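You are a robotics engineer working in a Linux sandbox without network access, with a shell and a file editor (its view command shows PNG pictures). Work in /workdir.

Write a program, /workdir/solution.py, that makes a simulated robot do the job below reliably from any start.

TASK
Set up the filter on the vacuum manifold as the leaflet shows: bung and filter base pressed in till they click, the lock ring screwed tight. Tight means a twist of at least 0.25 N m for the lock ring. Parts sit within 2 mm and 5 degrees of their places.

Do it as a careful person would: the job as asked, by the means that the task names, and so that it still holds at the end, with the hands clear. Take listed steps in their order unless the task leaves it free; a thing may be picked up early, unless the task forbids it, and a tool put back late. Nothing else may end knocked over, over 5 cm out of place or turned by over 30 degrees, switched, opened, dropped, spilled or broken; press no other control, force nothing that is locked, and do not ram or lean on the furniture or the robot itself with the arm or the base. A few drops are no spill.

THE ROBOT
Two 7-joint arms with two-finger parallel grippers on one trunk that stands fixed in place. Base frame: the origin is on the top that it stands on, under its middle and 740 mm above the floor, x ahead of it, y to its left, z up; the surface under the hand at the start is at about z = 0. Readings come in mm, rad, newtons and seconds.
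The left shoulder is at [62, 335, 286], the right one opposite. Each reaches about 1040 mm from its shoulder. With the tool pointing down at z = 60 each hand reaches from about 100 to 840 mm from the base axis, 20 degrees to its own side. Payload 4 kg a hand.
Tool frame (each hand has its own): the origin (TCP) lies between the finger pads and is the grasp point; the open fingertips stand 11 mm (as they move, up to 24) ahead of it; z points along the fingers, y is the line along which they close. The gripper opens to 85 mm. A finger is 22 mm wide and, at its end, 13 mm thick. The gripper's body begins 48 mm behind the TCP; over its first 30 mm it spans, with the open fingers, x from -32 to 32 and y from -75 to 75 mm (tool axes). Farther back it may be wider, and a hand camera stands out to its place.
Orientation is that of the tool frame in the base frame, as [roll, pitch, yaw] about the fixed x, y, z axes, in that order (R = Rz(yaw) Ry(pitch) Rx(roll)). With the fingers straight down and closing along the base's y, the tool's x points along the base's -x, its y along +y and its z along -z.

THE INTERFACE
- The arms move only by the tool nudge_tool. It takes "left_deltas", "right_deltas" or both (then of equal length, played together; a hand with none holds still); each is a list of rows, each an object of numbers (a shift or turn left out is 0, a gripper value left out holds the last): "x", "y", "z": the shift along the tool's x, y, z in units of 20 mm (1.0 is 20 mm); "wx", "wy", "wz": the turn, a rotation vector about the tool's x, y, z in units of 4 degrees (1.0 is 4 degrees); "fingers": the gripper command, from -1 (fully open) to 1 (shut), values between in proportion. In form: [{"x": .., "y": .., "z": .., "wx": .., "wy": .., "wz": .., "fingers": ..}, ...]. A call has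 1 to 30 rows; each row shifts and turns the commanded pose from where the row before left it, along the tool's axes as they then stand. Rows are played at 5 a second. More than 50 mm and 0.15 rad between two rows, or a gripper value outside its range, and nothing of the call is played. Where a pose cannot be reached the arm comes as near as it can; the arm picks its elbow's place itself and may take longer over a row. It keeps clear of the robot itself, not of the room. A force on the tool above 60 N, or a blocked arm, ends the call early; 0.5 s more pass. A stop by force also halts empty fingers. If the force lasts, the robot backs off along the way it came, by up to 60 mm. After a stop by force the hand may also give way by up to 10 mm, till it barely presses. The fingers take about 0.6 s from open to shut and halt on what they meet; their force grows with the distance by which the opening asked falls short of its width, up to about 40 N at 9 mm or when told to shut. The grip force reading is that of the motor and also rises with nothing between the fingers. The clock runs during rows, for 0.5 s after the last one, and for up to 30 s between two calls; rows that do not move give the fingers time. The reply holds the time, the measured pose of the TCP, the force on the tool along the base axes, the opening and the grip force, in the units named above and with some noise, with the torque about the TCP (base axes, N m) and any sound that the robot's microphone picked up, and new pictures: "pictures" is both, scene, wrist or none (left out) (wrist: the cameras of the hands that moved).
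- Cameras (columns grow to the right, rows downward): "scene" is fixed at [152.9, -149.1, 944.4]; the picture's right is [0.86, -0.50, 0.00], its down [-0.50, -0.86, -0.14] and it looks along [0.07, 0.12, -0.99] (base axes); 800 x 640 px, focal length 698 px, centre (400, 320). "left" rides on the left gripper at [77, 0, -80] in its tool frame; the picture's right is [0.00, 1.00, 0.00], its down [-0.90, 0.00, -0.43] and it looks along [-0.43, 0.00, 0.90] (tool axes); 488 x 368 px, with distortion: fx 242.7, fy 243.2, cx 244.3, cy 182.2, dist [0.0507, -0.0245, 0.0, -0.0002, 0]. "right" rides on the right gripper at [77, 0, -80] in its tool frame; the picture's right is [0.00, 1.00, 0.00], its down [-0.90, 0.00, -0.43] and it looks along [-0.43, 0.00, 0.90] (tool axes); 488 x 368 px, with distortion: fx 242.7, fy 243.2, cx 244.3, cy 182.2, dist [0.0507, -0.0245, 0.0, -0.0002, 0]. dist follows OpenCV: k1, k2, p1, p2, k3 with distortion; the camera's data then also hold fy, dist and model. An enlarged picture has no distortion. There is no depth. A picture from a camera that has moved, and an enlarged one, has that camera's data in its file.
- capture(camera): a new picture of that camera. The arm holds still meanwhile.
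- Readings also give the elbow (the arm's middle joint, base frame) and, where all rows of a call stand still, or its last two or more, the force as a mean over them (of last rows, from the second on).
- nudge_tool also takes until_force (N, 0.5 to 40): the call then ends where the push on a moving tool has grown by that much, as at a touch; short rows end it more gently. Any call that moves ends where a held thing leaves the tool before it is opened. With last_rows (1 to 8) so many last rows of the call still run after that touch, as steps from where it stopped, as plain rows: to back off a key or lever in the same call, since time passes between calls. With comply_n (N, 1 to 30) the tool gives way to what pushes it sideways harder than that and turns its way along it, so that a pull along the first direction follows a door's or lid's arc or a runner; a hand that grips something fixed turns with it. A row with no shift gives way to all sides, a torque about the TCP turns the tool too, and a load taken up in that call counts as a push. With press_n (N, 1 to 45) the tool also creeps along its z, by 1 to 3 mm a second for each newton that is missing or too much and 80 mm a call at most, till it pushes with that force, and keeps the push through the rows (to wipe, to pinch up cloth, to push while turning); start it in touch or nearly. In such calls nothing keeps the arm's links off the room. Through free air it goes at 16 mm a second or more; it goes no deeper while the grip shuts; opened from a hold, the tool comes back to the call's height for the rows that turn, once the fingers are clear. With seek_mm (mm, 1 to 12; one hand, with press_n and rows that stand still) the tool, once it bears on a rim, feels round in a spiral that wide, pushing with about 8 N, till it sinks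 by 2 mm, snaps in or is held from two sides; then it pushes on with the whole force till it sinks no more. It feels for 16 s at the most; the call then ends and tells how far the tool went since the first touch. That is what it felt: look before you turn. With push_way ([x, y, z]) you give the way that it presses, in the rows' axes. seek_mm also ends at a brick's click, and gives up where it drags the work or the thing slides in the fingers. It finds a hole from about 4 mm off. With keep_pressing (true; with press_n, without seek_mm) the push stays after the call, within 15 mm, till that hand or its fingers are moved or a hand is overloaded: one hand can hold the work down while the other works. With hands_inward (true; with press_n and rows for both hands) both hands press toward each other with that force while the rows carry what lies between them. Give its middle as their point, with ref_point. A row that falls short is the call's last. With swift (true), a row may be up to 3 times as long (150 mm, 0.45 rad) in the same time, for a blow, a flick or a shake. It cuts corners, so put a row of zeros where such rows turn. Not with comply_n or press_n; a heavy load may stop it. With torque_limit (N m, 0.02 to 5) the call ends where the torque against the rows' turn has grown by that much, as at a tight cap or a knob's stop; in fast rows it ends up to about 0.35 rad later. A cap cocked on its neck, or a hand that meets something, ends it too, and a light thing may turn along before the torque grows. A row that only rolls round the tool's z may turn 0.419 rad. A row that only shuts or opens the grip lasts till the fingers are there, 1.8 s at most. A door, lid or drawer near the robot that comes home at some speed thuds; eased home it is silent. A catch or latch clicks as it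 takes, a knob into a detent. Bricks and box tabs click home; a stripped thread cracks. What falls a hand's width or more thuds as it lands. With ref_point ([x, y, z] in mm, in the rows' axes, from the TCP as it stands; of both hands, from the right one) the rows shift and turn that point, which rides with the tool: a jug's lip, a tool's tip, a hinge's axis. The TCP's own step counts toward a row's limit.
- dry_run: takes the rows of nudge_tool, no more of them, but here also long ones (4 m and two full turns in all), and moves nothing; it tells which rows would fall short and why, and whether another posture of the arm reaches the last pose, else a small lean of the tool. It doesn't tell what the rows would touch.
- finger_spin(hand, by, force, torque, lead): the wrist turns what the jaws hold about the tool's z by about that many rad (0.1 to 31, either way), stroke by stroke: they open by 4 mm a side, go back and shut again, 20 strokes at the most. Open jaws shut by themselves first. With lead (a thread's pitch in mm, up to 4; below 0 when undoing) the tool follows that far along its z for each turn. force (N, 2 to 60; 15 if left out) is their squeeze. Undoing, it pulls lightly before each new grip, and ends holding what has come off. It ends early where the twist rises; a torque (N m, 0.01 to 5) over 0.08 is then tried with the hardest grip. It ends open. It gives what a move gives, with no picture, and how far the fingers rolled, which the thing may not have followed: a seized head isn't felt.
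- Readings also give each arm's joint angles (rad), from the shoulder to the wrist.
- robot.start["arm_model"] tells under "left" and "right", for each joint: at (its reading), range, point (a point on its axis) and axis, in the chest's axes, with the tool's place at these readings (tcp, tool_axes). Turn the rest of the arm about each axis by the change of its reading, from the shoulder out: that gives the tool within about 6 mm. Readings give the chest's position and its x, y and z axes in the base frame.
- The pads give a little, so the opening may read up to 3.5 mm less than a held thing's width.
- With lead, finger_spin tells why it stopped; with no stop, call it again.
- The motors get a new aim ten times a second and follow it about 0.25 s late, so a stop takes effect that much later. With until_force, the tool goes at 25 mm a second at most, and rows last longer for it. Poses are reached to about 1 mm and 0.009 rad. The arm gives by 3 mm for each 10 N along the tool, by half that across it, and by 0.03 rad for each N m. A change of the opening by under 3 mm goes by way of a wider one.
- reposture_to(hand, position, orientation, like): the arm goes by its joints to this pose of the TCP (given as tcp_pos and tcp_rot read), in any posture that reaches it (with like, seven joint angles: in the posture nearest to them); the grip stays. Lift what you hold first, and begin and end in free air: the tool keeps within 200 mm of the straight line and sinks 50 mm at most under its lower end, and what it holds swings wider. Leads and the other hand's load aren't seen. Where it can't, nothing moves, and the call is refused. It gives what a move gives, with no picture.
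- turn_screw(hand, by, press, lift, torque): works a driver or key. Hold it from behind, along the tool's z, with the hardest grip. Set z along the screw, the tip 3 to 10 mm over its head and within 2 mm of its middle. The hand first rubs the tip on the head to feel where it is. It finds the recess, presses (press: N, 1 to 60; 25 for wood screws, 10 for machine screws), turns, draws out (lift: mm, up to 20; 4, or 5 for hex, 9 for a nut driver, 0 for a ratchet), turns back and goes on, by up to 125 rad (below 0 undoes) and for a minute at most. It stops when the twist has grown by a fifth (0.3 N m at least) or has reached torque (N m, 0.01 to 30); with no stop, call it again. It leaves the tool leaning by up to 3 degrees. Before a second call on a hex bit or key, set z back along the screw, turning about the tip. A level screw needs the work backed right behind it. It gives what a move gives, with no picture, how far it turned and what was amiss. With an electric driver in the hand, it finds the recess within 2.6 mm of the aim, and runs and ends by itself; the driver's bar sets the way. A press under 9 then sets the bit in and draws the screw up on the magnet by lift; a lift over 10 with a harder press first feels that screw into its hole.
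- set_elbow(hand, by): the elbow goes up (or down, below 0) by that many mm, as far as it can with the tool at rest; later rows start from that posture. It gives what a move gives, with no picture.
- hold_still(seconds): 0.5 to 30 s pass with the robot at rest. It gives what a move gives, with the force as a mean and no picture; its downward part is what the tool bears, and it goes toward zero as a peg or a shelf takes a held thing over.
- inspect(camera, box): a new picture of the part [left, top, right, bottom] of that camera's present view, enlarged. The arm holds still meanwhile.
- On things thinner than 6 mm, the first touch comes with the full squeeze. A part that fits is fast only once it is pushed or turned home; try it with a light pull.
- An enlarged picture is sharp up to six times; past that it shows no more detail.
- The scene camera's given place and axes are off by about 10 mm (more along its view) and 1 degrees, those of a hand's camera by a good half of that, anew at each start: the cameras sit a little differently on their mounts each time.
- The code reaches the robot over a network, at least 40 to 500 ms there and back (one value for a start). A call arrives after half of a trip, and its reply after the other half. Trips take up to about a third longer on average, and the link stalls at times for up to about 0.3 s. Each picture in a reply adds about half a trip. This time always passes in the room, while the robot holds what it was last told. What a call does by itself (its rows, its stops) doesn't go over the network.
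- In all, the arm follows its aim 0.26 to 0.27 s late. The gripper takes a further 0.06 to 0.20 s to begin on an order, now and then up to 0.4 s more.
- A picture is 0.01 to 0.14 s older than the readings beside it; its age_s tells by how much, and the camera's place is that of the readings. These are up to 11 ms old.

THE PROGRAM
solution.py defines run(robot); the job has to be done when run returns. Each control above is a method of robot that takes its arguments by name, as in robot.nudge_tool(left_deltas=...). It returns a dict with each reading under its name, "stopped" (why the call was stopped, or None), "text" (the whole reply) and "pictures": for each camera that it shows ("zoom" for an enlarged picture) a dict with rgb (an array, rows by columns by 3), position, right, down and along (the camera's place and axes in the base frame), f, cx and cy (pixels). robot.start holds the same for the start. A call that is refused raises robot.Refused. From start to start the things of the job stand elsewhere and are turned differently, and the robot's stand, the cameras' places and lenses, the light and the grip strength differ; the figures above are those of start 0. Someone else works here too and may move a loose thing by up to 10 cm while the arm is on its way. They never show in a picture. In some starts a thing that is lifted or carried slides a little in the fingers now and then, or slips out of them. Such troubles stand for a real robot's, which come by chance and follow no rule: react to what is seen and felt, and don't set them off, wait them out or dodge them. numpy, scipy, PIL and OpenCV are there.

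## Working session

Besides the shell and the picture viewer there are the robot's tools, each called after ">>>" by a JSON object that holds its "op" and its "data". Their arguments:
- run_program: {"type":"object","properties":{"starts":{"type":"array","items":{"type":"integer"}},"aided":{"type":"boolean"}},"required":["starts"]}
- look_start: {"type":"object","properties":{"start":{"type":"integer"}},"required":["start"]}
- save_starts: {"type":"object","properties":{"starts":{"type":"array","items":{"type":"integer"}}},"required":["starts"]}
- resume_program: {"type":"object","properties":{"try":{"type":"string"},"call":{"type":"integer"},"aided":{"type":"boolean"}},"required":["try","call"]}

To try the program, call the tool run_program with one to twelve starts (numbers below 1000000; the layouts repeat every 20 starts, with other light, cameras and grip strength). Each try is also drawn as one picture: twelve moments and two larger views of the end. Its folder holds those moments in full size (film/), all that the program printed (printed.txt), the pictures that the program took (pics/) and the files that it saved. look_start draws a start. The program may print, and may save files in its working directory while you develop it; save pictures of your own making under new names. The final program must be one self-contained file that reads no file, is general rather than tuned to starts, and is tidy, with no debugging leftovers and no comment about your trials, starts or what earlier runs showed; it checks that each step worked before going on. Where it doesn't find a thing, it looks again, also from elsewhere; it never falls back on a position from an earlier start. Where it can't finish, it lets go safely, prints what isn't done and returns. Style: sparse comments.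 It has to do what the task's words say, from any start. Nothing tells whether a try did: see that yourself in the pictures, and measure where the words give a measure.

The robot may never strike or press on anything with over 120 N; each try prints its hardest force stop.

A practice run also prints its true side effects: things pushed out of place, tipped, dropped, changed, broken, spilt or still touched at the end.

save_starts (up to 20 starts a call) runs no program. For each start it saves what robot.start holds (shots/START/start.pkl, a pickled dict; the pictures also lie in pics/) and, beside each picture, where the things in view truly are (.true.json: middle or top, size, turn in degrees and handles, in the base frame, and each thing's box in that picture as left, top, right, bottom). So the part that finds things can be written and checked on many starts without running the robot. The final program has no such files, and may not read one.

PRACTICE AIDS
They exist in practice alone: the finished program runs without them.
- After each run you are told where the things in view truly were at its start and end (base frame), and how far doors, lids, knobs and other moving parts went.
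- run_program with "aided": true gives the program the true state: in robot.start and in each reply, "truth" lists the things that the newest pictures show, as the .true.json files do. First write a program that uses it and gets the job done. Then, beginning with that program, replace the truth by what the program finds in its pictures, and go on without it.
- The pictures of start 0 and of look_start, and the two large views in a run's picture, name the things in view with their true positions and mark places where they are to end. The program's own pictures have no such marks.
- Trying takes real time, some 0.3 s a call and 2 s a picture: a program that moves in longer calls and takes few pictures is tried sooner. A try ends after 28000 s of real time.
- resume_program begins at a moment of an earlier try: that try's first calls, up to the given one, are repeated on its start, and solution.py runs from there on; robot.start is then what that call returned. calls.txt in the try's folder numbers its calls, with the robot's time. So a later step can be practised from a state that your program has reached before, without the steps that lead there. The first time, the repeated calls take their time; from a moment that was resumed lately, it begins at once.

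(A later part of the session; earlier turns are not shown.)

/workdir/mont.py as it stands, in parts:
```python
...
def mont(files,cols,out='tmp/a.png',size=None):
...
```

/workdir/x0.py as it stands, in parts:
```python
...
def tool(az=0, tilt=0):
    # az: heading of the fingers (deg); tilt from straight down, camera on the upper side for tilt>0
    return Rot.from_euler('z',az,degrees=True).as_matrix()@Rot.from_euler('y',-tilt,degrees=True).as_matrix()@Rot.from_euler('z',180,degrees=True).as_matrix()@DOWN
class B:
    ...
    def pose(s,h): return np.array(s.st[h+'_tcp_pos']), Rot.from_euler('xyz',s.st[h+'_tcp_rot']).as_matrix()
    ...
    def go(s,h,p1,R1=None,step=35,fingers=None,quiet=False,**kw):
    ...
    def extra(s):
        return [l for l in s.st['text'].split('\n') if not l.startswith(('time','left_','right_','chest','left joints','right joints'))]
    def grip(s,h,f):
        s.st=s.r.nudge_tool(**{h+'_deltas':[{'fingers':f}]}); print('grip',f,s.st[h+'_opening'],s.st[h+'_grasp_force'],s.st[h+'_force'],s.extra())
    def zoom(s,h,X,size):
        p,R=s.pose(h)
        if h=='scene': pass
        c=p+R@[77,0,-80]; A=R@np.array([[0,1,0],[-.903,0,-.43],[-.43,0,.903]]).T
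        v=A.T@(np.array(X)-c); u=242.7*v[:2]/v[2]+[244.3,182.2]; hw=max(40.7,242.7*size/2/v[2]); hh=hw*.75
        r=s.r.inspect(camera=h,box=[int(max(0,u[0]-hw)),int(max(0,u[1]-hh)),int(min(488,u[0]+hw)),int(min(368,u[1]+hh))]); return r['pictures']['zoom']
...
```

```bash
cd /workdir; cat > t_kin.py <<'EOF'
import pickle,re,numpy as np
from scipy.spatial.transform import Rotation as Rot
np.set_printoptions(precision=3,suppress=True,linewidth=150)
d=pickle.load(open('shots/16/start.pkl','rb'))
def fk(h,q):
    m=d['arm_model'][h]; P=np.array(m['point'])+[0,0,285.9];A=np.array(m['axis']);q0=np.array(m['at']);tcp=np.array(m['tcp'])+[0,0,285.9];Rt=np.array(m['tool_axes'])
    for i in range(6,-1,-1):
        R=Rot.from_rotvec(A[i]/np.linalg.norm(A[i])*(q[i]-q0[i])).as_matrix()
        P[i+1:]=(P[i+1:]-P[i])@R.T+P[i];A[i+1:]=A[i+1:]@R.T;tcp=R@(tcp-P[i])+P[i];Rt=Rt@R.T
    return P,A,tcp,Rt.T
def track(h,q,q1,n=30):
    _,_,p0,R0=fk(h,q);_,_,p1,R1=fk(h,q1);w=Rot.from_matrix(R0.T@R1).as_rotvec();q=q.copy()
    for k in range(1,n+1):
        for it in range(2):
            P,A,p,R=fk(h,q);J=np.vstack([np.cross(A,p-P).T/1000,A.T])
            e=np.r_[(p0+(p1-p0)*k/n-p)/1000,Rot.from_matrix(R0@Rot.from_rotvec(w*k/n).as_matrix()@R.T).as_rotvec()]
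            q+=J.T@np.linalg.solve(J@J.T+1e-6*np.eye(6),e)
    return q
for run in ('004','005'):
  for h in ('left','right'):
    q=np.array(d[h+'_joint angles'])
    for l in open(f'runs/{run}_start16/printed.txt').readlines()[:60]:
        if l.startswith(h+' go'):
            q1=np.array(eval(re.search(r'q (\[.*?\])',l).group(1)))
            if np.abs(q1-q).max()>.15: print(h,fk(h,q1)[2].round(),q1,'diff',(track(h,q,q1)-q1).round(2),'elb',fk(h,q1)[0][3].round())
            q=q1
EOF
python3 t_kin.py | head -42
```

```text
left [218. 182. 299.] [-0.349 -0.314 -0.77   2.047 -0.222  1.326  2.8  ] diff [-0.1  -0.03 -0.05 -0.   -0.03  0.02  0.06] elb [-69. 291. 685.]
left [218. 184. 171.] [-0.389  0.049 -1.136  2.353  0.061  0.773  2.349] diff [-0.01  0.   -0.01 -0.    0.    0.   -0.  ] elb [ 70. 344. 706.]
left [217. 184. 299.] [-0.319 -0.311 -0.742  2.051 -0.218  1.325  2.801] diff [-0.04 -0.01 -0.02 -0.   -0.01  0.01  0.03] elb [-68. 295. 685.]
left [355. 218. 300.] [-0.339  0.086 -0.749  1.819  0.059  1.269  2.717] diff [-0.03  0.   -0.04 -0.    0.01  0.   -0.01] elb [ 88. 347. 706.]
left [353. 217. 170.] [-0.239  0.295 -0.742  2.107  0.272  0.836  2.475] diff [ 0.03 -0.01  0.03  0.   -0.02 -0.    0.02] elb [173. 365. 690.]
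left [354. 216. 300.] [-0.394  0.077 -0.799  1.831  0.052  1.251  2.721] diff [ 0. -0.  0.  0. -0. -0.  0.] elb [ 83. 347. 706.]
left [255.  11. 299.] [ 0.286  0.3   -0.956  1.667  0.253  1.307  1.85 ] diff [-0.    0.   -0.01 -0.    0.    0.   -0.  ] elb [177. 304. 689.]
left [257.  10. 170.] [ 0.401  0.471 -0.846  1.923  0.433  0.941  1.684] diff [ 0. -0.  0.  0. -0. -0.  0.] elb [235. 264. 663.]
left [257.  10. 301.] [ 0.278  0.302 -0.963  1.662  0.255  1.309  1.855] diff [ 0. -0.  0.  0. -0. -0.  0.] elb [178. 305. 689.]
left [439.  13. 300.] [ 0.232  0.586 -0.845  1.269  0.428  1.468  2.112] diff [-0.  0. -0. -0.  0.  0. -0.] elb [284. 285. 639.]
left [438.  13. 171.] [ 0.246  0.7   -0.777  1.525  0.527  1.14   2.011] diff [-0.  0. -0. -0.  0.  0. -0.] elb [321. 272. 611.]
left [437.  13. 300.] [ 0.23   0.578 -0.845  1.281  0.426  1.457  2.11 ] diff [-0.  0. -0. -0.  0.  0. -0.] elb [282. 286. 641.]
left [ 323. -151.  300.] [ 0.719  0.705 -0.784  1.04   0.475  1.562  1.768] diff [-0.    0.   -0.01 -0.    0.    0.   -0.  ] elb [267. 158. 609.]
left [ 320. -151.  171.] [ 0.695  0.798 -0.74   1.316  0.538  1.229  1.682] diff [-0.  0. -0. -0.  0.  0. -0.] elb [294. 144. 583.]
left [ 321. -152.  301.] [ 0.723  0.7   -0.777  1.04   0.468  1.559  1.768] diff [-0.  0. -0. -0.  0.  0. -0.] elb [265. 158. 611.]
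left [360.  70. 301.] [ 0.035  0.356 -0.932  1.6    0.291  1.332  2.136] diff [ 0.02 -0.01  0.03  0.   -0.02 -0.    0.02] elb [202. 333. 682.]
left [358.  70. 169.] [ 0.134  0.513 -0.829  1.861  0.454  0.972  1.979] diff [ 0. -0.  0.  0. -0. -0.  0.] elb [262. 310. 655.]
left [362.  70. 301.] [ 0.038  0.361 -0.934  1.595  0.298  1.335  2.133] diff [ 0. -0.  0.  0. -0. -0.  0.] elb [204. 332. 681.]
right [ 362. -350.  369.] [ 1.232 -0.141  1.164  1.709  0.127  1.491  3.06 ] diff [-1.24  0.12 -1.1  -0.02 -0.13 -0.01  0.15] elb [  51. -383.  703.]
left [207. 183. 300.] [-0.305 -0.339 -0.735  2.058 -0.229  1.342  2.793] diff [-0.13 -0.05 -0.06 -0.   -0.05  0.02  0.09] elb [-79. 293. 681.]
left [208. 183.  85.] [ 0.024  0.438 -0.962  2.527  0.805  0.496  1.461] diff [ 0.14 -0.07  0.2   0.   -0.17 -0.08  0.21] elb [234. 334. 669.]
left [208. 181.  78.] [-0.143  0.904 -1.501  2.529  1.182  0.998  0.899] diff [ 0.22 -0.45  0.59  0.01 -0.32 -0.53  0.51] elb [382. 388. 551.]
left [207. 184. 290.] [-0.534  0.74  -2.204  2.082  0.574  1.559  1.316] diff [ 0.01  0.   -0.    0.    0.    0.   -0.01] elb [293. 486. 600.]
left [331. 100. 330.] [-0.232  0.778 -1.845  1.635  0.75   1.716  1.562] diff [ 0.  0. -0.  0.  0.  0. -0.] elb [340. 410. 590.]
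left [208. 183. 290.] [-0.552  0.726 -2.206  2.086  0.572  1.545  1.328] diff [ 0.01  0.01 -0.    0.    0.    0.01 -0.01] elb [286. 488. 604.]
left [206. 182.  78.] [-0.141  0.904 -1.504  2.532  1.182  0.998  0.892] diff [ 0.   -0.05  0.04  0.   -0.01 -0.06  0.03] elb [382. 387. 551.]
left [209. 184. 299.] [-0.518  0.763 -2.227  2.054  0.574  1.602  1.299] diff [ 0.  0. -0.  0.  0.  0. -0.] elb [302. 486. 594.]
left [344. 219. 300.] [-0.585  0.922 -2.053  1.845  0.801  1.768  1.635] diff [ 0.03  0.04 -0.04  0.    0.02  0.04 -0.05] elb [329. 526. 545.]
left [345. 215. 126.] [-0.504  1.141 -1.74   2.194  1.131  1.454  1.44 ] diff [ 0.    0.01 -0.01  0.    0.    0.01 -0.01] elb [386. 525. 467.]
left [344. 217. 290.] [-0.586  0.927 -2.037  1.871  0.812  1.737  1.641] diff [ 0.  0. -0.  0.  0.  0. -0.] elb [329. 526. 543.]
left [330.  99. 330.] [-0.222  0.791 -1.859  1.635  0.759  1.73   1.538] diff [ 0.  0. -0.  0.  0.  0. -0.] elb [345. 408. 586.]
left [344. 217. 291.] [-0.588  0.922 -2.032  1.868  0.808  1.733  1.639] diff [ 0.  0. -0.  0.  0.  0. -0.] elb [328. 526. 545.]
left [344. 217. 115.] [-0.503  1.155 -1.712  2.206  1.152  1.435  1.435] diff [ 0.  0. -0.  0.  0.  0. -0.] elb [389. 525. 462.]
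left [343. 217. 301.] [-0.602  0.894 -2.032  1.843  0.785  1.735  1.665] diff [ 0.01  0.01 -0.01  0.    0.    0.01 -0.01] elb [319. 526. 554.]
left [246.  10. 300.] [ 0.113  0.709 -1.667  1.669  0.703  1.564  1.319] diff [-0.   -0.01  0.01 -0.   -0.   -0.    0.01] elb [329. 312. 609.]
left [245.   9. 118.] [ 0.229  0.922 -1.382  2.009  1.016  1.166  1.084] diff [ 0. -0.  0.  0. -0. -0.  0.] elb [385. 265. 545.]
left [246.  10. 290.] [ 0.106  0.709 -1.651  1.698  0.707  1.525  1.319] diff [ 0.  0. -0.  0.  0.  0. -0.] elb [329. 314. 609.]
left [332.  99. 330.] [-0.239  0.757 -1.822  1.635  0.735  1.696  1.581] diff [-0. -0.  0. -0. -0. -0.  0.] elb [333. 410. 596.]
left [245.  10. 290.] [ 0.11   0.698 -1.637  1.698  0.698  1.517  1.328] diff [ 0.    0.01 -0.01  0.    0.01  0.01 -0.01] elb [325. 313. 612.]
left [246.  11. 107.] [ 0.239  0.918 -1.342  2.025  1.028  1.129  1.08 ] diff [ 0.   -0.01  0.01  0.   -0.01 -0.01  0.01] elb [384. 262. 546.]
left [246.  11. 300.] [ 0.096  0.682 -1.648  1.679  0.682  1.534  1.347] diff [ 0.    0.01 -0.01  0.    0.    0.   -0.01] elb [320. 317. 617.]
left [427.  13. 299.] [ 0.068  0.881 -1.531  1.295  0.887  1.716  1.744] diff [-0.   -0.    0.01  0.   -0.   -0.    0.  ] elb [381. 320. 559.]
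```

```bash
cd /workdir; cat > x1.py <<'EOF'
UP=np.array([0,0,1.])
def spin(axis, angle):
    x, y, z = axis
    K = np.array([[0, -z, y], [z, 0, -x], [-y, x, 0]])
    return np.eye(3) + np.sin(angle) * K + (1 - np.cos(angle)) * K @ K
def unit(v): return v/np.linalg.norm(v,axis=-1,keepdims=True)
def rotvec(R): return Rot.from_matrix(R).as_rotvec()
def wrap(a): return (a+np.pi)%(2*np.pi)-np.pi
class Chain:
    def __init__(self, model, chest):
        self.q0=np.array(model['at']); self.lo,self.hi=np.array(model['range']).T
        self.P=np.array(model['point'])+chest; self.A=unit(np.array(model['axis']))
        self.tcp=np.array(model['tcp'])+chest; self.Rt=Rot.from_matrix(np.array(model['tool_axes']).T).as_matrix()
        P,A,tcp,R=self.fk(np.zeros(7))
        self.sign=np.round(A[:,2]+A[:,1]); self.S=P[1]; self.upper,self.fore,self.hand=P[3,2]-P[1,2],P[5,2]-P[3,2],tcp[2]-P[5,2]; self.R0=R
    def fk(self,q):
        R,t=np.eye(3),np.zeros(3); P,A=np.empty((7,3)),np.empty((7,3))
        for i in range(7):
            P[i],A[i]=R@self.P[i]+t,R@self.A[i]
            R=R@spin(self.A[i],q[i]-self.q0[i]); t=P[i]-R@self.P[i]
        return P,A,R@self.tcp+t,R@self.Rt
    def step(self,q,p,R,n=2):
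        for _ in range(n):
            P,A,p0,R0=self.fk(q); J=np.vstack([np.cross(A,p0-P).T/1000,A.T])
            q=q+J.T@np.linalg.solve(J@J.T+1e-6*np.eye(6),np.r_[(p-p0)/1000,rotvec(R@R0.T)])
        return q
    def postures(self,p,R):
        W=p-self.hand*R[:,2]; d=np.linalg.norm(W-self.S); a,b=self.upper,self.fore
        c=(d*d-a*a-b*b)/(2*a*b)
        if abs(c)>=1: return []
        e=(W-self.S)/d; u=unit(UP-e*e[2]); v=np.cross(e,u); k=(d*d+a*a-b*b)/(2*d); out=[]
        for phi in np.radians(np.arange(-80,81,10)):
            E=self.S+k*e+np.sqrt(a*a-k*k)*(np.cos(phi)*u+np.sin(phi)*v)
            z=(E-self.S)/a; y=unit(np.cross(z,W-E)); R3=np.column_stack([np.cross(y,z),y,z])
            Rw=(R3@spin((0,1,0),np.arccos(c))).T@R@self.R0.T
            zyz=lambda M,s:[np.arctan2(s*M[1,2],s*M[0,2]),s*np.arccos(np.clip(M[2,2],-1,1)),np.arctan2(s*M[2,1],-s*M[2,0])]
            for s in (1,-1):
                for t in (1,-1):
                    q=np.r_[zyz(R3,s),np.arccos(c),zyz(Rw,t)]*self.sign
                    if self.margin(q)>0: out.append(q)
        return out
    def margin(self,q): return min((q-self.lo).min(),(self.hi-q).min())
def repo(b,h,p,R):
    ch=Chain(b.r.start['arm_model'][h],np.array(b.r.start['chest position'])); q0=np.array(b.st[h+'_joint angles']); p=np.array(p,float)
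    qs=[ch.step(q,p,R,3) for q in ch.postures(p,R)]; qs=[q for q in qs if ch.margin(q)>.05]
    qs.sort(key=lambda q:-ch.fk(q)[0][3,2]/100+.3*np.linalg.norm(q-q0)-3*min(ch.margin(q),.3))
    for q in qs[:4]:
        try:
            t=b.st['time']; b.st=b.r.reposture_to(hand=h,position=p.tolist(),orientation=Rot.from_matrix(R).as_euler('xyz').tolist(),like=q.tolist())
            print('repo',h,p,'dt',round(b.st['time']-t,1),'err',b.pose(h)[0]-p,'q',q,'dq',np.array(b.st[h+'_joint angles'])-q,b.extra()); return True
        except b.r.Refused as e: print('refused',e)
    print('no posture',h,p,len(qs)); return False
EOF
cat x0.py x1.py > solution.py; cat >> solution.py <<'EOF'
def run(robot):
    b=B(robot)
    repo(b,'left',[380,150,330],tool(180,0))
    repo(b,'right',[380,-160,330],tool(90,100))
    b.zoom('right',[380,150,440],420)
    b.zoom('right',[380,150,380],220)
    b.go('left',[380,150,330],tool(270,0))
    b.zoom('right',[380,150,440],420)
    b.zoom('right',[380,150,380],220)
    b.grip('left',-.36)
    b.zoom('right',[380,150,380],220)
    b.grip('left',1)
    b.zoom('right',[380,150,380],220)
    repo(b,'left',[330,450,350],tool(180,0))
    repo(b,'right',[350,-130,150],tool(90,75))
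    b.zoom('right',[350,70,40],200)
    robot.capture(camera='right')
    b.go('right',[350,-130,300])
    repo(b,'right',[330,-200,250],tool(140,80))
    b.zoom('right',[0,0,120],450)
    robot.capture(camera='right')
    repo(b,'right',[450,-250,250],tool(70,80))
    robot.capture(camera='right')
    repo(b,'right',[330,-450,350],tool(180,0))
    repo(b,'left',[330,230,250],tool(-135,80))
    b.zoom('left',[0,0,120],450)
    robot.capture(camera='left')
EOF
```

```text
(no output)
```

>>> {"op": "run_program", "data": {"starts": [16], "aided": true}}

```text
start 16: the program crashed; ended at 2 s after 7 calls; force stops 0; side effects: none; picture: runs/006_start16/film.png
truly, at the start (base frame, mm): sintered filter disc middle [312.0, -151.0, 42.0], turned -64.0 degrees; filter funnel middle [344.0, 217.0, 43.0], turned -66.0 degrees; rubber bung middle [208.0, 183.0, 15.0], turned -78.0 degrees; filter base middle [246.0, 10.0, 36.0], turned -27.0 degrees; lock ring middle [428.0, 13.0, 11.0], turned 68.0 degrees; filter leaflet middle [588.0, 73.0, 133.0], turned -91.0 degrees; filter parts stand middle [343.0, -136.0, 19.0], turned -64.0 degrees; clear case cover middle [422.0, 465.0, 52.0], turned -90.0 degrees; test vial middle [295.0, 420.0, 31.0], turned -90.0 degrees; test vial middle [295.0, 490.0, 31.0], turned -90.0 degrees; black vial cap middle [235.0, 420.0, 7.0], turned -90.0 degrees
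truly, at the end (base frame, mm): sintered filter disc middle [312.0, -151.0, 42.0], turned -64.0 degrees; filter funnel middle [344.0, 217.0, 43.0], turned -66.0 degrees; rubber bung middle [208.0, 183.0, 15.0], turned -78.0 degrees; filter base middle [246.0, 10.0, 36.0], turned -27.0 degrees; lock ring middle [428.0, 13.0, 11.0], turned 68.0 degrees; filter leaflet middle [588.0, 73.0, 133.0], turned -91.0 degrees; filter parts stand middle [343.0, -136.0, 19.0], turned -64.0 degrees; test vial middle [295.0, 420.0, 31.0], turned -90.0 degrees; clear case cover middle [422.0, 465.0, 52.0], turned -90.0 degrees; black vial cap middle [235.0, 420.0, 7.0], turned -90.0 degrees
repo left [380. 150. 330.] dt 1.6 err [-0.6 -0.2  0.4] q [-0.09  0.2  -0.73  1.61  0.14  1.38  2.48] dq [ 0.  0. -0. -0.  0.  0.  0.] []
refused it found no way there; nothing moved
refused it found no way there; nothing moved
refused it found no way there; nothing moved
refused it found no way there; nothing moved
no posture right [ 380. -160.  330.] 35
Traceback (most recent call last):
  File "solution.py", line 97, in run
    b.zoom('right',[380,150,380],220)
    ~~~~~~^^^^^^^^^^^^^^^^^^^^^^^^^^^
  File "solution.py", line 37, in zoom
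    r=s.r.inspect(camera=h,box=[int(max(0,u[0]-hw)),int(max(0,u[1]-hh)),int(min(488,u[0]+hw)),int(min(368,u[1]+hh))]); return r['pictures']['zoom']
Refused: 565 is not a number from 0 to 488
```

```bash
cd /workdir; sed -i "s/    repo(b,'right',\[380,-160,330\],tool(90,100))/    repo(b,'right',[400,-200,330],tool(90,0))\n    repo(b,'right',[400,-160,330],tool(90,50))\n    repo(b,'right',[400,-160,330],tool(90,100))/; s/    repo(b,'right',\[330,-450,350\],tool(180,0))/    repo(b,'right',[330,-450,350],tool(70,0))\n    repo(b,'left',[330,300,300],tool(-135,0))/; s/\[330,230,250\],tool(-135,80)/[380,200,250],tool(-135,80)/" solution.py; tail -28 solution.py | head -6
```

```text
    repo(b,'left',[380,150,330],tool(180,0))
    repo(b,'right',[400,-200,330],tool(90,0))
    repo(b,'right',[400,-160,330],tool(90,50))
    repo(b,'right',[400,-160,330],tool(90,100))
    b.zoom('right',[380,150,440],420)
    b.zoom('right',[380,150,380],220)
```

>>> {"op": "run_program", "data": {"starts": [16], "aided": true}}

```text
start 16: the program crashed; ended at 10 s after 8 calls; force stops 0; side effects: none; picture: runs/007_start16/film.png
truly, at the start (base frame, mm): sintered filter disc middle [312.0, -151.0, 42.0], turned -64.0 degrees; filter funnel middle [344.0, 217.0, 43.0], turned -66.0 degrees; rubber bung middle [208.0, 183.0, 15.0], turned -78.0 degrees; filter base middle [246.0, 10.0, 36.0], turned -27.0 degrees; lock ring middle [428.0, 13.0, 11.0], turned 68.0 degrees; filter leaflet middle [588.0, 73.0, 133.0], turned -91.0 degrees; filter parts stand middle [343.0, -136.0, 19.0], turned -64.0 degrees; clear case cover middle [422.0, 465.0, 52.0], turned -90.0 degrees; test vial middle [295.0, 420.0, 31.0], turned -90.0 degrees; test vial middle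 [295.0, 490.0, 31.0], turned -90.0 degrees; black vial cap middle [235.0, 420.0, 7.0], turned -90.0 degrees
truly, at the end (base frame, mm): sintered filter disc middle [312.0, -151.0, 42.0], turned -64.0 degrees; filter funnel middle [344.0, 217.0, 43.0], turned -66.0 degrees; rubber bung middle [208.0, 183.0, 15.0], turned -78.0 degrees; filter base middle [246.0, 10.0, 36.0], turned -27.0 degrees; lock ring middle [428.0, 13.0, 11.0], turned 68.0 degrees; filter parts stand middle [343.0, -136.0, 19.0], turned -64.0 degrees; filter leaflet middle [588.0, 73.0, 133.0], turned -91.0 degrees; test vial middle [295.0, 420.0, 31.0], turned -90.0 degrees; clear case cover middle [422.0, 465.0, 52.0], turned -90.0 degrees; black vial cap middle [235.0, 420.0, 7.0], turned -90.0 degrees
repo left [380. 150. 330.] dt 1.7 err [-0.5 -0.3  0.1] q [-0.09  0.2  -0.73  1.61  0.14  1.38  2.48] dq [ 0.  0. -0. -0.  0.  0. -0.] []
repo right [ 400. -200.  330.] dt 4.6 err [-0.2 -0.4 -0.3] q [ 0.37  0.13  0.01  1.64 -0.    1.37  1.21] dq [-0.04  0.   -0.04 -0.    0.    0.   -0.  ] []
repo right [ 400. -160.  330.] dt 3.6 err [ 0.3 -0.4  0.1] q [-0.19  0.2   0.01  1.95 -0.88  1.35  2.14] dq [-0. -0. -0. -0.  0.  0. -0.] []
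refused it found no way there; nothing moved
refused it found no way there; nothing moved
refused it found no way there; nothing moved
refused it found no way there; nothing moved
no posture right [ 400. -160.  330.] 36
Traceback (most recent call last):
  File "solution.py", line 98, in run
    b.zoom('right',[380,150,440],420)
    ~~~~~~^^^^^^^^^^^^^^^^^^^^^^^^^^^
  File "solution.py", line 37, in zoom
    r=s.r.inspect(camera=h,box=[int(max(0,u[0]-hw)),int(max(0,u[1]-hh)),int(min(488,u[0]+hw)),int(min(368,u[1]+hh))]); return r['pictures']['zoom']
Refused: -63 is not a number from 0 to 368
```

```bash
cd /workdir; cat x0.py x1.py > tmp/xx.py; cat > t2.py <<'EOF'
exec(open('tmp/xx.py').read())
d=pickle.load(open('shots/16/start.pkl','rb'))
C={h:Chain(d['arm_model'][h],np.array(d['chest position'])) for h in('left','right')}
ch=C['right'];p=np.array([400,-160,330.]);R=tool(90,100);q0=np.array([-0.19,0.2,0.01,1.95,-0.88,1.35,2.14])
qs=[ch.step(q,p,R,3) for q in ch.postures(p,R)]; qs=[q for q in qs if ch.margin(q)>.05]
qs.sort(key=lambda q:-ch.fk(q)[0][3,2]/100+.3*np.linalg.norm(q-q0)-3*min(ch.margin(q),.3))
for q in qs[:5]: print(q,ch.fk(q)[0][3],[ch.fk(q0+(q-q0)*t)[2].round() for t in(.25,.5,.75)])
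q=q0
for t in range(55,101,5):
    q=ch.step(q,p,tool(90,t)); print(t,q,ch.fk(q)[0][3])
# feasible headings at the assembly
for M in ([350,60],[260,-10],[290,130],[370,-20]):
  for tilt in (55,65,80):
    for h in C:
        s=''
        for az in range(-180,180,10):
            R=tool(az,tilt); p=np.array([*M,135.]); qs=[q for q in C[h].postures(p,R) if C[h].margin(q)>.05]
            z=max([C[h].fk(q)[0][3,2] for q in qs],default=0)
            s+=' ' if z==0 else str(int(z/100))
        print(M,tilt,h[0],'|'+s[:9]+'|'+s[9:18]+'|'+s[18:27]+'|'+s[27:]+'|')
EOF
python3 t2.py
```

```text
[-0.71  0.86 -0.47  2.13 -1.16  1.51  2.81] [ 296.13 -541.23  562.96] [array([ 392., -149.,  303.]), array([ 388., -143.,  296.]), array([ 390., -145.,  306.])]
[-0.55  0.81 -0.24  2.13 -1.2   1.67  2.88] [ 315.42 -493.64  577.66] [array([ 388., -148.,  310.]), array([ 383., -142.,  307.]), array([ 387., -145.,  315.])]
[-0.84  0.93 -0.67  2.12 -1.1   1.35  2.74] [ 277.93 -585.48  539.63] [array([ 395., -150.,  293.]), array([ 391., -143.,  283.]), array([ 392., -144.,  296.])]
[-0.38  0.79  0.01  2.14 -1.23  1.83  2.94] [ 335.09 -444.44  583.18] [array([ 383., -148.,  315.]), array([ 377., -142.,  315.]), array([ 383., -145.,  322.])]
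[-0.2   0.8   0.25  2.15 -1.26  1.99  2.99] [ 354.5  -395.28  579.45] [array([ 378., -147.,  318.]), array([ 371., -142.,  321.]), array([ 380., -146.,  327.])]
55 [-0.23  0.23  0.02  1.98 -0.94  1.39  2.23] [ 154.07 -357.5   695.19]
60 [-0.27  0.28  0.02  2.01 -1.    1.43  2.32] [ 170.48 -365.91  690.41]
65 [-0.3   0.33  0.02  2.03 -1.05  1.47  2.41] [ 188.35 -375.82  684.08]
70 [-0.34  0.38  0.01  2.06 -1.09  1.52  2.49] [ 207.34 -387.12  675.97]
75 [-0.37  0.44  0.    2.08 -1.12  1.56  2.57] [ 227.1  -399.55  665.86]
80 [-0.39  0.51 -0.01  2.1  -1.15  1.6   2.64] [ 247.31 -412.81  653.58]
85 [-0.41  0.58 -0.03  2.11 -1.18  1.64  2.72] [ 267.64 -426.49  639.04]
90 [-0.43  0.65 -0.05  2.12 -1.2   1.68  2.78] [ 287.82 -440.16  622.2 ]
95 [-0.44  0.72 -0.07  2.13 -1.21  1.72  2.85] [ 307.57 -453.35  603.13]
100 [-0.45  0.79 -0.1   2.14 -1.22  1.76  2.91] [ 326.67 -465.59  581.95]
[350, 60] 55 l |555555566|6        |666555555|5444  444|
[350, 60] 55 r |4        | 44455555|6666    6|665555554|
[350, 60] 65 l |444555555|5        |555555544|44       |
[350, 60] 65 r |         |  3444555|5555    5|555555444|
[350, 60] 80 l | 34444455|4        |455444443|         |
[350, 60] 80 r |         |   344444|5544    4|454444433|
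[260, -10] 55 l |555556666|       66|665555554|44   4445|
[260, -10] 55 r |555444444|555555556|66       |  6665555|
[260, -10] 65 l |45555555 |        5|555555444|       44|
[260, -10] 65 r |444      |444555555|55       |  5555555|
[260, -10] 80 l |444444544|       44|54444443 |        3|
[260, -10] 80 r |43       |  4444445|54       | 44554444|
[290, 130] 55 l |555556666|         |  6666555|555555555|
[290, 130] 55 r |44       |   444555|556666666|666555554|
[290, 130] 65 l |555555555|         | 55555555|555444445|
[290, 130] 65 r |3        |    44455|55555   5|555555444|
[290, 130] 80 l |444444554|4        | 44554444|44      4|
[290, 130] 80 r |         |     3444|44544   4|455444443|
[370, -20] 55 l |445555556|66     66|665555544|4        |
[370, -20] 55 r |44      4|445555556|66      6|666555554|
[370, -20] 65 l | 44455555|55     55|555554443|         |
[370, -20] 65 r |4        | 44455555|55      5|555555444|
[370, -20] 80 l |  3444445|44     44|54444433 |         |
[370, -20] 80 r |         |  3444445|44      4|454444443|
```

```bash
cd /workdir; cat x0.py x1.py > solution.py; cat >> solution.py <<'EOF'
def run(robot):
    b=B(robot)
    repo(b,'left',[400,150,330],tool(180,0))
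    repo(b,'right',[400,-200,330],tool(90,0))
    b.go('right',[400,-160,330],tool(90,100))
    b.zoom('right',[400,150,440],420)
    b.zoom('right',[400,150,380],220)
    b.go('left',[400,150,330],tool(270,0))
    b.zoom('right',[400,150,440],420)
    b.zoom('right',[400,150,380],220)
    b.grip('left',-.36)
    b.zoom('right',[400,150,380],220)
    b.grip('left',1)
    b.zoom('right',[400,150,380],220)
    repo(b,'left',[330,450,350],tool(180,0))
    b.go('right',[370,-130,300],tool(90,70))
    b.go('right',[370,-130,150],tool(90,70))
    b.zoom('right',[350,70,40],200)
    robot.capture(camera='right')
    b.go('right',[350,-130,300])
    b.go('right',[330,-200,250],tool(130,75))
    b.zoom('right',[0,0,120],450)
    robot.capture(camera='right')
    b.go('right',[400,-200,300],tool(90,0))
    repo(b,'right',[330,-450,350],tool(90,0))
    repo(b,'left',[330,300,300],tool(-135,0))
    b.go('left',[330,200,250],tool(-135,75))
    b.zoom('left',[0,0,120],450)
    robot.capture(camera='left')
EOF
```

```text
(no output)
```

>>> {"op": "run_program", "data": {"starts": [16], "aided": true}}

```text
start 16: the program ran to its end; ended at 60 s after 27 calls; force stops 0; side effects: none; picture: runs/008_start16/film.png
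truly, at the start (base frame, mm): sintered filter disc middle [312.0, -151.0, 42.0], turned -64.0 degrees; filter funnel middle [344.0, 217.0, 43.0], turned -66.0 degrees; rubber bung middle [208.0, 183.0, 15.0], turned -78.0 degrees; filter base middle [246.0, 10.0, 36.0], turned -27.0 degrees; lock ring middle [428.0, 13.0, 11.0], turned 68.0 degrees; filter leaflet middle [588.0, 73.0, 133.0], turned -91.0 degrees; filter parts stand middle [343.0, -136.0, 19.0], turned -64.0 degrees; clear case cover middle [422.0, 465.0, 52.0], turned -90.0 degrees; test vial middle [295.0, 420.0, 31.0], turned -90.0 degrees; test vial middle [295.0, 490.0, 31.0], turned -90.0 degrees; black vial cap middle [235.0, 420.0, 7.0], turned -90.0 degrees
truly, at the end (base frame, mm): sintered filter disc middle [312.0, -151.0, 42.0], turned -64.0 degrees; filter funnel middle [344.0, 217.0, 43.0], turned -66.0 degrees; rubber bung middle [208.0, 183.0, 15.0], turned -78.0 degrees; filter base middle [246.0, 10.0, 36.0], turned -27.0 degrees; lock ring middle [428.0, 13.0, 11.0], turned 68.0 degrees; test vial middle [295.0, 420.0, 31.0], turned -90.0 degrees; filter leaflet middle [588.0, 73.0, 133.0], turned -91.0 degrees; black vial cap middle [235.0, 420.0, 7.0], turned -90.0 degrees; clear case cover middle [422.0, 465.0, 52.0], turned -90.0 degrees; test vial middle [295.0, 490.0, 31.0], turned -90.0 degrees; black vial cap middle [235.0, 490.0, 7.0], turned -90.0 degrees; filter parts stand middle [343.0, -136.0, 19.0], turned -64.0 degrees; cell lid middle [230.0, -665.0, 15.0], turned -90.0 degrees
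repo left [400. 150. 330.] dt 2.0 err [-0.6  0.2  0.2] q [-0.    0.23 -0.62  1.57  0.14  1.39  2.51] dq [-0.01  0.   -0.01  0.    0.    0.    0.  ] []
repo right [ 400. -200.  330.] dt 4.6 err [-0.2 -0.2  0. ] q [ 0.37  0.13  0.01  1.64 -0.    1.37  1.21] dq [-0.04  0.   -0.04 -0.    0.    0.   -0.01] []
right go [ 400. -160.  330.] err [ 0.5  0.3 -0.2] [-0.11 -0.37  0.13] F [0.7, 0.2, 0.0] q [-0.466, 0.792, -0.124, 2.129, -1.218, 1.742, 2.906] None []
left go [400. 150. 330.] err [-0.1  0.2  0.2] [ 0.11 -0.09  0.27] F [0.1, -0.2, 0.8] q [0.175, 0.202, -0.386, 1.573, 0.08, 1.381, 0.998] None []
grip -0.36 58.4 0.0 [0.5, 0.4, -1.0] []
grip 1 0.0 12.7 [-0.2, 0.9, 0.1] []
repo left [330. 450. 350.] dt 11.7 err [ 0.5 -0.1  0. ] q [-0.41 -0.04  0.01  1.76  0.    1.42 -2.72] dq [ 0.19 -0.    0.18  0.    0.01  0.   -0.01] []
right go [ 370. -130.  300.] err [-0.2  0.1  0.9] [ 0.3   0.26 -0.06] F [0.1, 0.3, 0.1] q [-0.316, 0.394, -0.033, 2.206, -1.145, 1.408, 2.608] None []
right go [ 370. -130.  150.] err [-0.3 -0.2 -0.7] [-0.1  -0.03  0.1 ] F [1.0, -0.4, -0.9] q [-0.421, 0.845, -0.178, 2.265, -1.23, 1.107, 3.058] None []
right go [ 350. -130.  300.] err [-0.1 -0.2  0.6] [-0.23 -0.18 -0.2 ] F [0.1, -0.3, -0.4] q [-0.473, 0.368, -0.209, 2.26, -1.115, 1.339, 2.609] None []
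right go [ 330. -200.  250.] err [ 0.8 -0.7 -0.5] [ 0.28 -0.06 -0.17] F [-0.3, -0.2, -0.7] q [-0.377, 0.794, -0.246, 1.756, -0.588, 1.709, 2.653] None []
right go [ 400. -200.  300.] err [-0.8  1.8 -0.6] [-0.29  0.09  0.3 ] F [0.2, -0.3, -0.6] q [0.223, 0.162, -0.175, 1.71, 0.035, 1.276, 1.171] None []
repo right [ 330. -450.  350.] dt 3.3 err [ 0.1  0.1 -0.1] q [-0.41 -0.04  0.01  1.76  0.    1.42  1.99] dq [ 0.17 -0.01  0.16  0.01  0.01 -0.   -0.01] []
repo left [330. 300. 300.] dt 15.4 err [ 0.1 -0.4  0.2] q [ 0.12 -0.07  0.01  1.95  0.    1.26  2.25] dq [ 0.1  -0.    0.08  0.    0.01  0.   -0.02] []
left go [330. 200. 250.] err [-0.8  0.1  0.2] [-0.34 -0.09 -0.05] F [-1.0, 0.1, -1.0] q [-0.265, 0.801, -0.148, 1.703, -0.579, 1.791, 2.704] None []
```

```bash
cd /workdir; ls runs/008_start16/pics/*.png | xargs -n1 basename | tr '\n' ' '; cat > meas.py <<'EOF'
import json,numpy as np,cv2
from PIL import Image
def load(f):
    d=json.load(open(f.replace('.png','.json'))); d['rgb']=np.array(Image.open(f).convert('RGB')); return d
def rect(d,o,ex,ey,xr,yr,s,grid=20):
    # picture mapped on the plane o + a ex + b ey (b up)
    a,b=np.meshgrid(np.arange(xr[0],xr[1],1/s),np.arange(yr[1],yr[0],-1/s))
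    X=np.array(o)+a[...,None]*np.array(ex)+b[...,None]*np.array(ey)-np.array(d['position'])
    z=X@np.array(d['along']);x=X@np.array(d['right'])/z;y=X@np.array(d['down'])/z
    if 'dist' in d: r=x*x+y*y;k=1+d['dist'][0]*r+d['dist'][1]*r*r;x=x*k;y=y*k
    im=cv2.remap(d['rgb'],(d['f']*x+d['cx']-.5).astype('f4'),(d.get('fy',d['f'])*y+d['cy']-.5).astype('f4'),cv2.INTER_CUBIC)
    ov=im.copy()
    for g in range(int(np.ceil(xr[0]/grid))*grid,xr[1],grid):
        u=int((g-xr[0])*s);cv2.line(ov,(u,0),(u,9999),(255,0,0),1);cv2.putText(im,str(g),(u+1,10),0,.33,(200,0,0))
    for g in range(int(np.ceil(yr[0]/grid))*grid,yr[1],grid):
        v=int((yr[1]-g)*s);cv2.line(ov,(0,v),(9999,v),(255,0,0),1);cv2.putText(im,str(g),(1,v-1),0,.33,(200,0,0))
    return cv2.addWeighted(im,.75,ov,.25,0)
EOF
python3 - <<'EOF'
from meas import *; import glob; from mont import mont
f=sorted(glob.glob('runs/008_start16/pics/*zoom.png'))
o=[400,150,330]
g=lambda d:dict(d,rgb=(255*(d['rgb']/255)**.6).astype('u1'))
ims=[rect(g(load(f[k])),o,[1,0,0],[0,0,1],(-130,130),(-40,280),2) for k in (0,2)]+[rect(g(load(f[k])),o,[1,0,0],[0,0,1],(-86,87),(-40,170),3) for k in (1,3,4,5)]
mont(ims,3)
EOF
```

```text
000_left.png 000_right.png 000_scene.png 005_zoom.png 006_zoom.png 009_zoom.png 010_zoom.png 012_zoom.png 014_zoom.png 019_zoom.png 020_right.png 024_zoom.png 025_right.png 032_zoom.png 033_left.png 
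```

View /workdir/tmp/a.png

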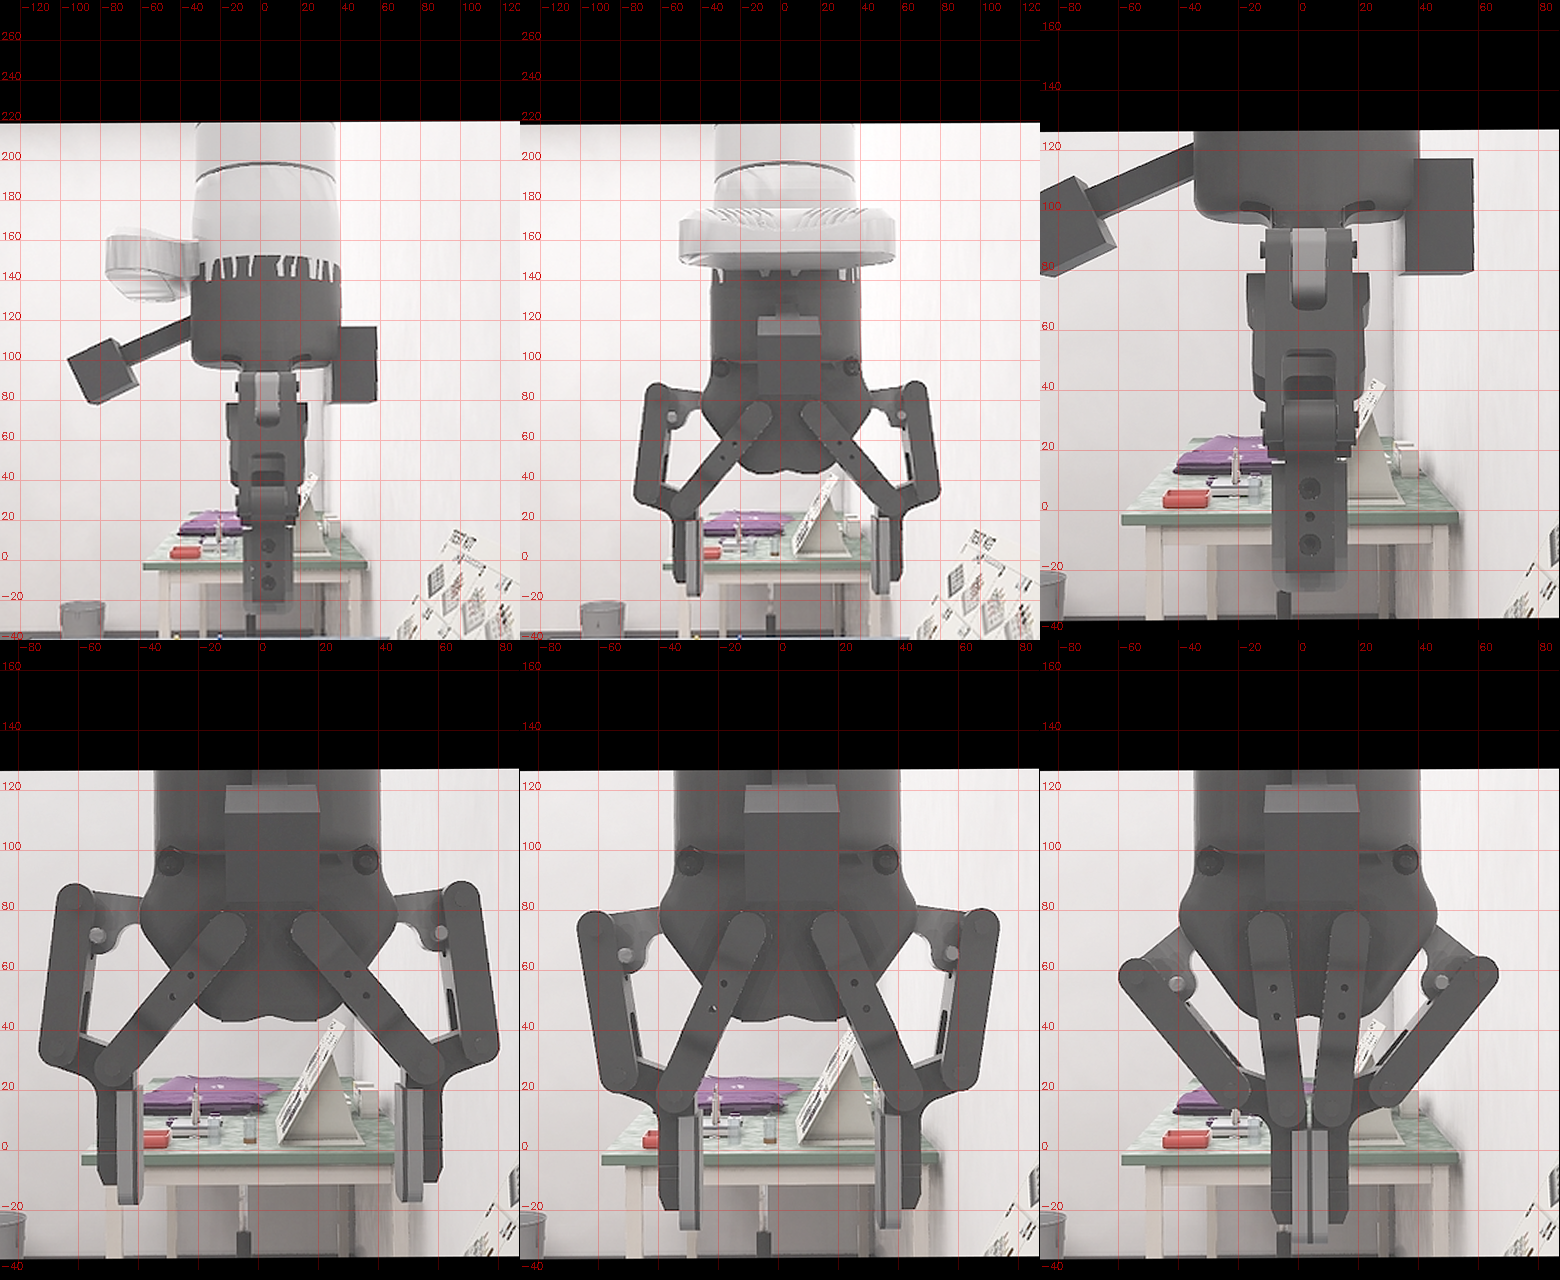

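```bash
cd /workdir; python3 - <<'EOF'
from meas import *; import glob; from mont import mont
P='runs/008_start16/pics/'
g=lambda d:dict(d,rgb=(255*(d['rgb']/255)**.7).astype('u1'))
def v(f,o,*a,**k):
    d=g(load(P+f)); e=np.array(o)-d['position']; e[2]=0; e/=np.linalg.norm(e); print(f,e)
    return rect(d,o,np.cross(e,[0,0,1]),[0,0,1],*a,**k)
mont([load(P+'019_zoom.png')['rgb'],load(P+'025_right.png')['rgb'],load(P+'033_left.png')['rgb'],v('024_zoom.png',[0,0,0],(-125,125),(-20,290),2),v('032_zoom.png',[0,0,0],(-125,125),(-20,290),2),load(P+'020_right.png')['rgb']],3)
EOF
```

```text
024_zoom.png [-0.83198067  0.55480462  0.        ]
032_zoom.png [-0.83668268 -0.54768796  0.        ]
```

View /workdir/tmp/a.png

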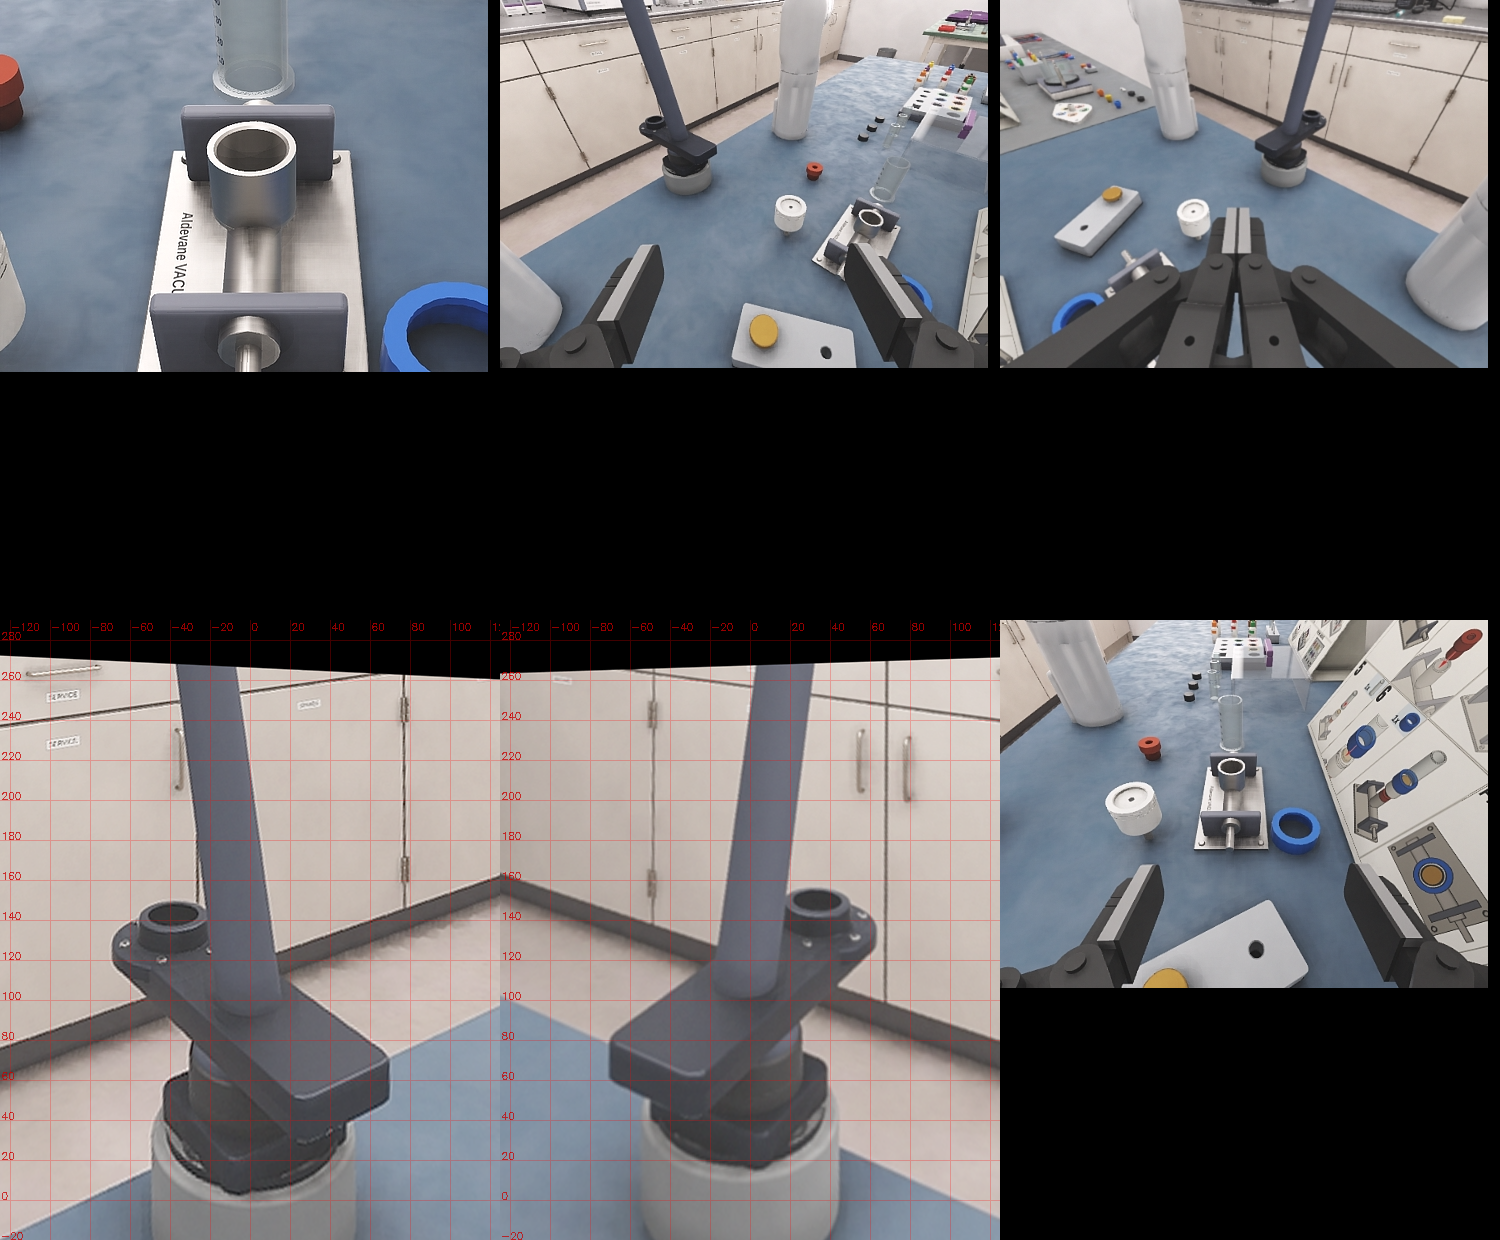

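```bash
cd /workdir; cat x0.py x1.py > solution.py; cat >> solution.py <<'EOF'
def run(robot):
    b=B(robot); h='right'; out=[]
    T={t['name']:np.array(t['centre']) for t in robot.start['truth']}
    T['port']=np.array([352,66,50.])
    repo(b,'left',[330,450,350],tool(225,0))
    repo(b,h,[363,-50,330],tool(135,0))
    for n in ['port','rubber bung','filter funnel','filter base','lock ring','sintered filter disc']:
        X=T[n]
        for az,tilt,d in [(60,0,130),(135,0,110),(200,0,130),(90,20,110),(70,45,110)]:
            R=tool(az,tilt); p=X+[0,0,20]-d*R[:,2]
            if tilt==0: p=p-R[:,0]*(10 if az!=135 else 50)
            if n in('lock ring',) and az==200: continue
            b.go(h,p+[0,0,40],R,quiet=True); b.go(h,p,R,quiet=True)
            if b.extra(): print(n,az,tilt,b.extra())
            out.append((n,b.zoom(h,X,130),b.pose(h)))
        b.go(h,X+[0,0,230],tool(90,0))
    pickle.dump(out,open('tmp/views.pkl','wb'))
EOF
```

```text
(no output)
```

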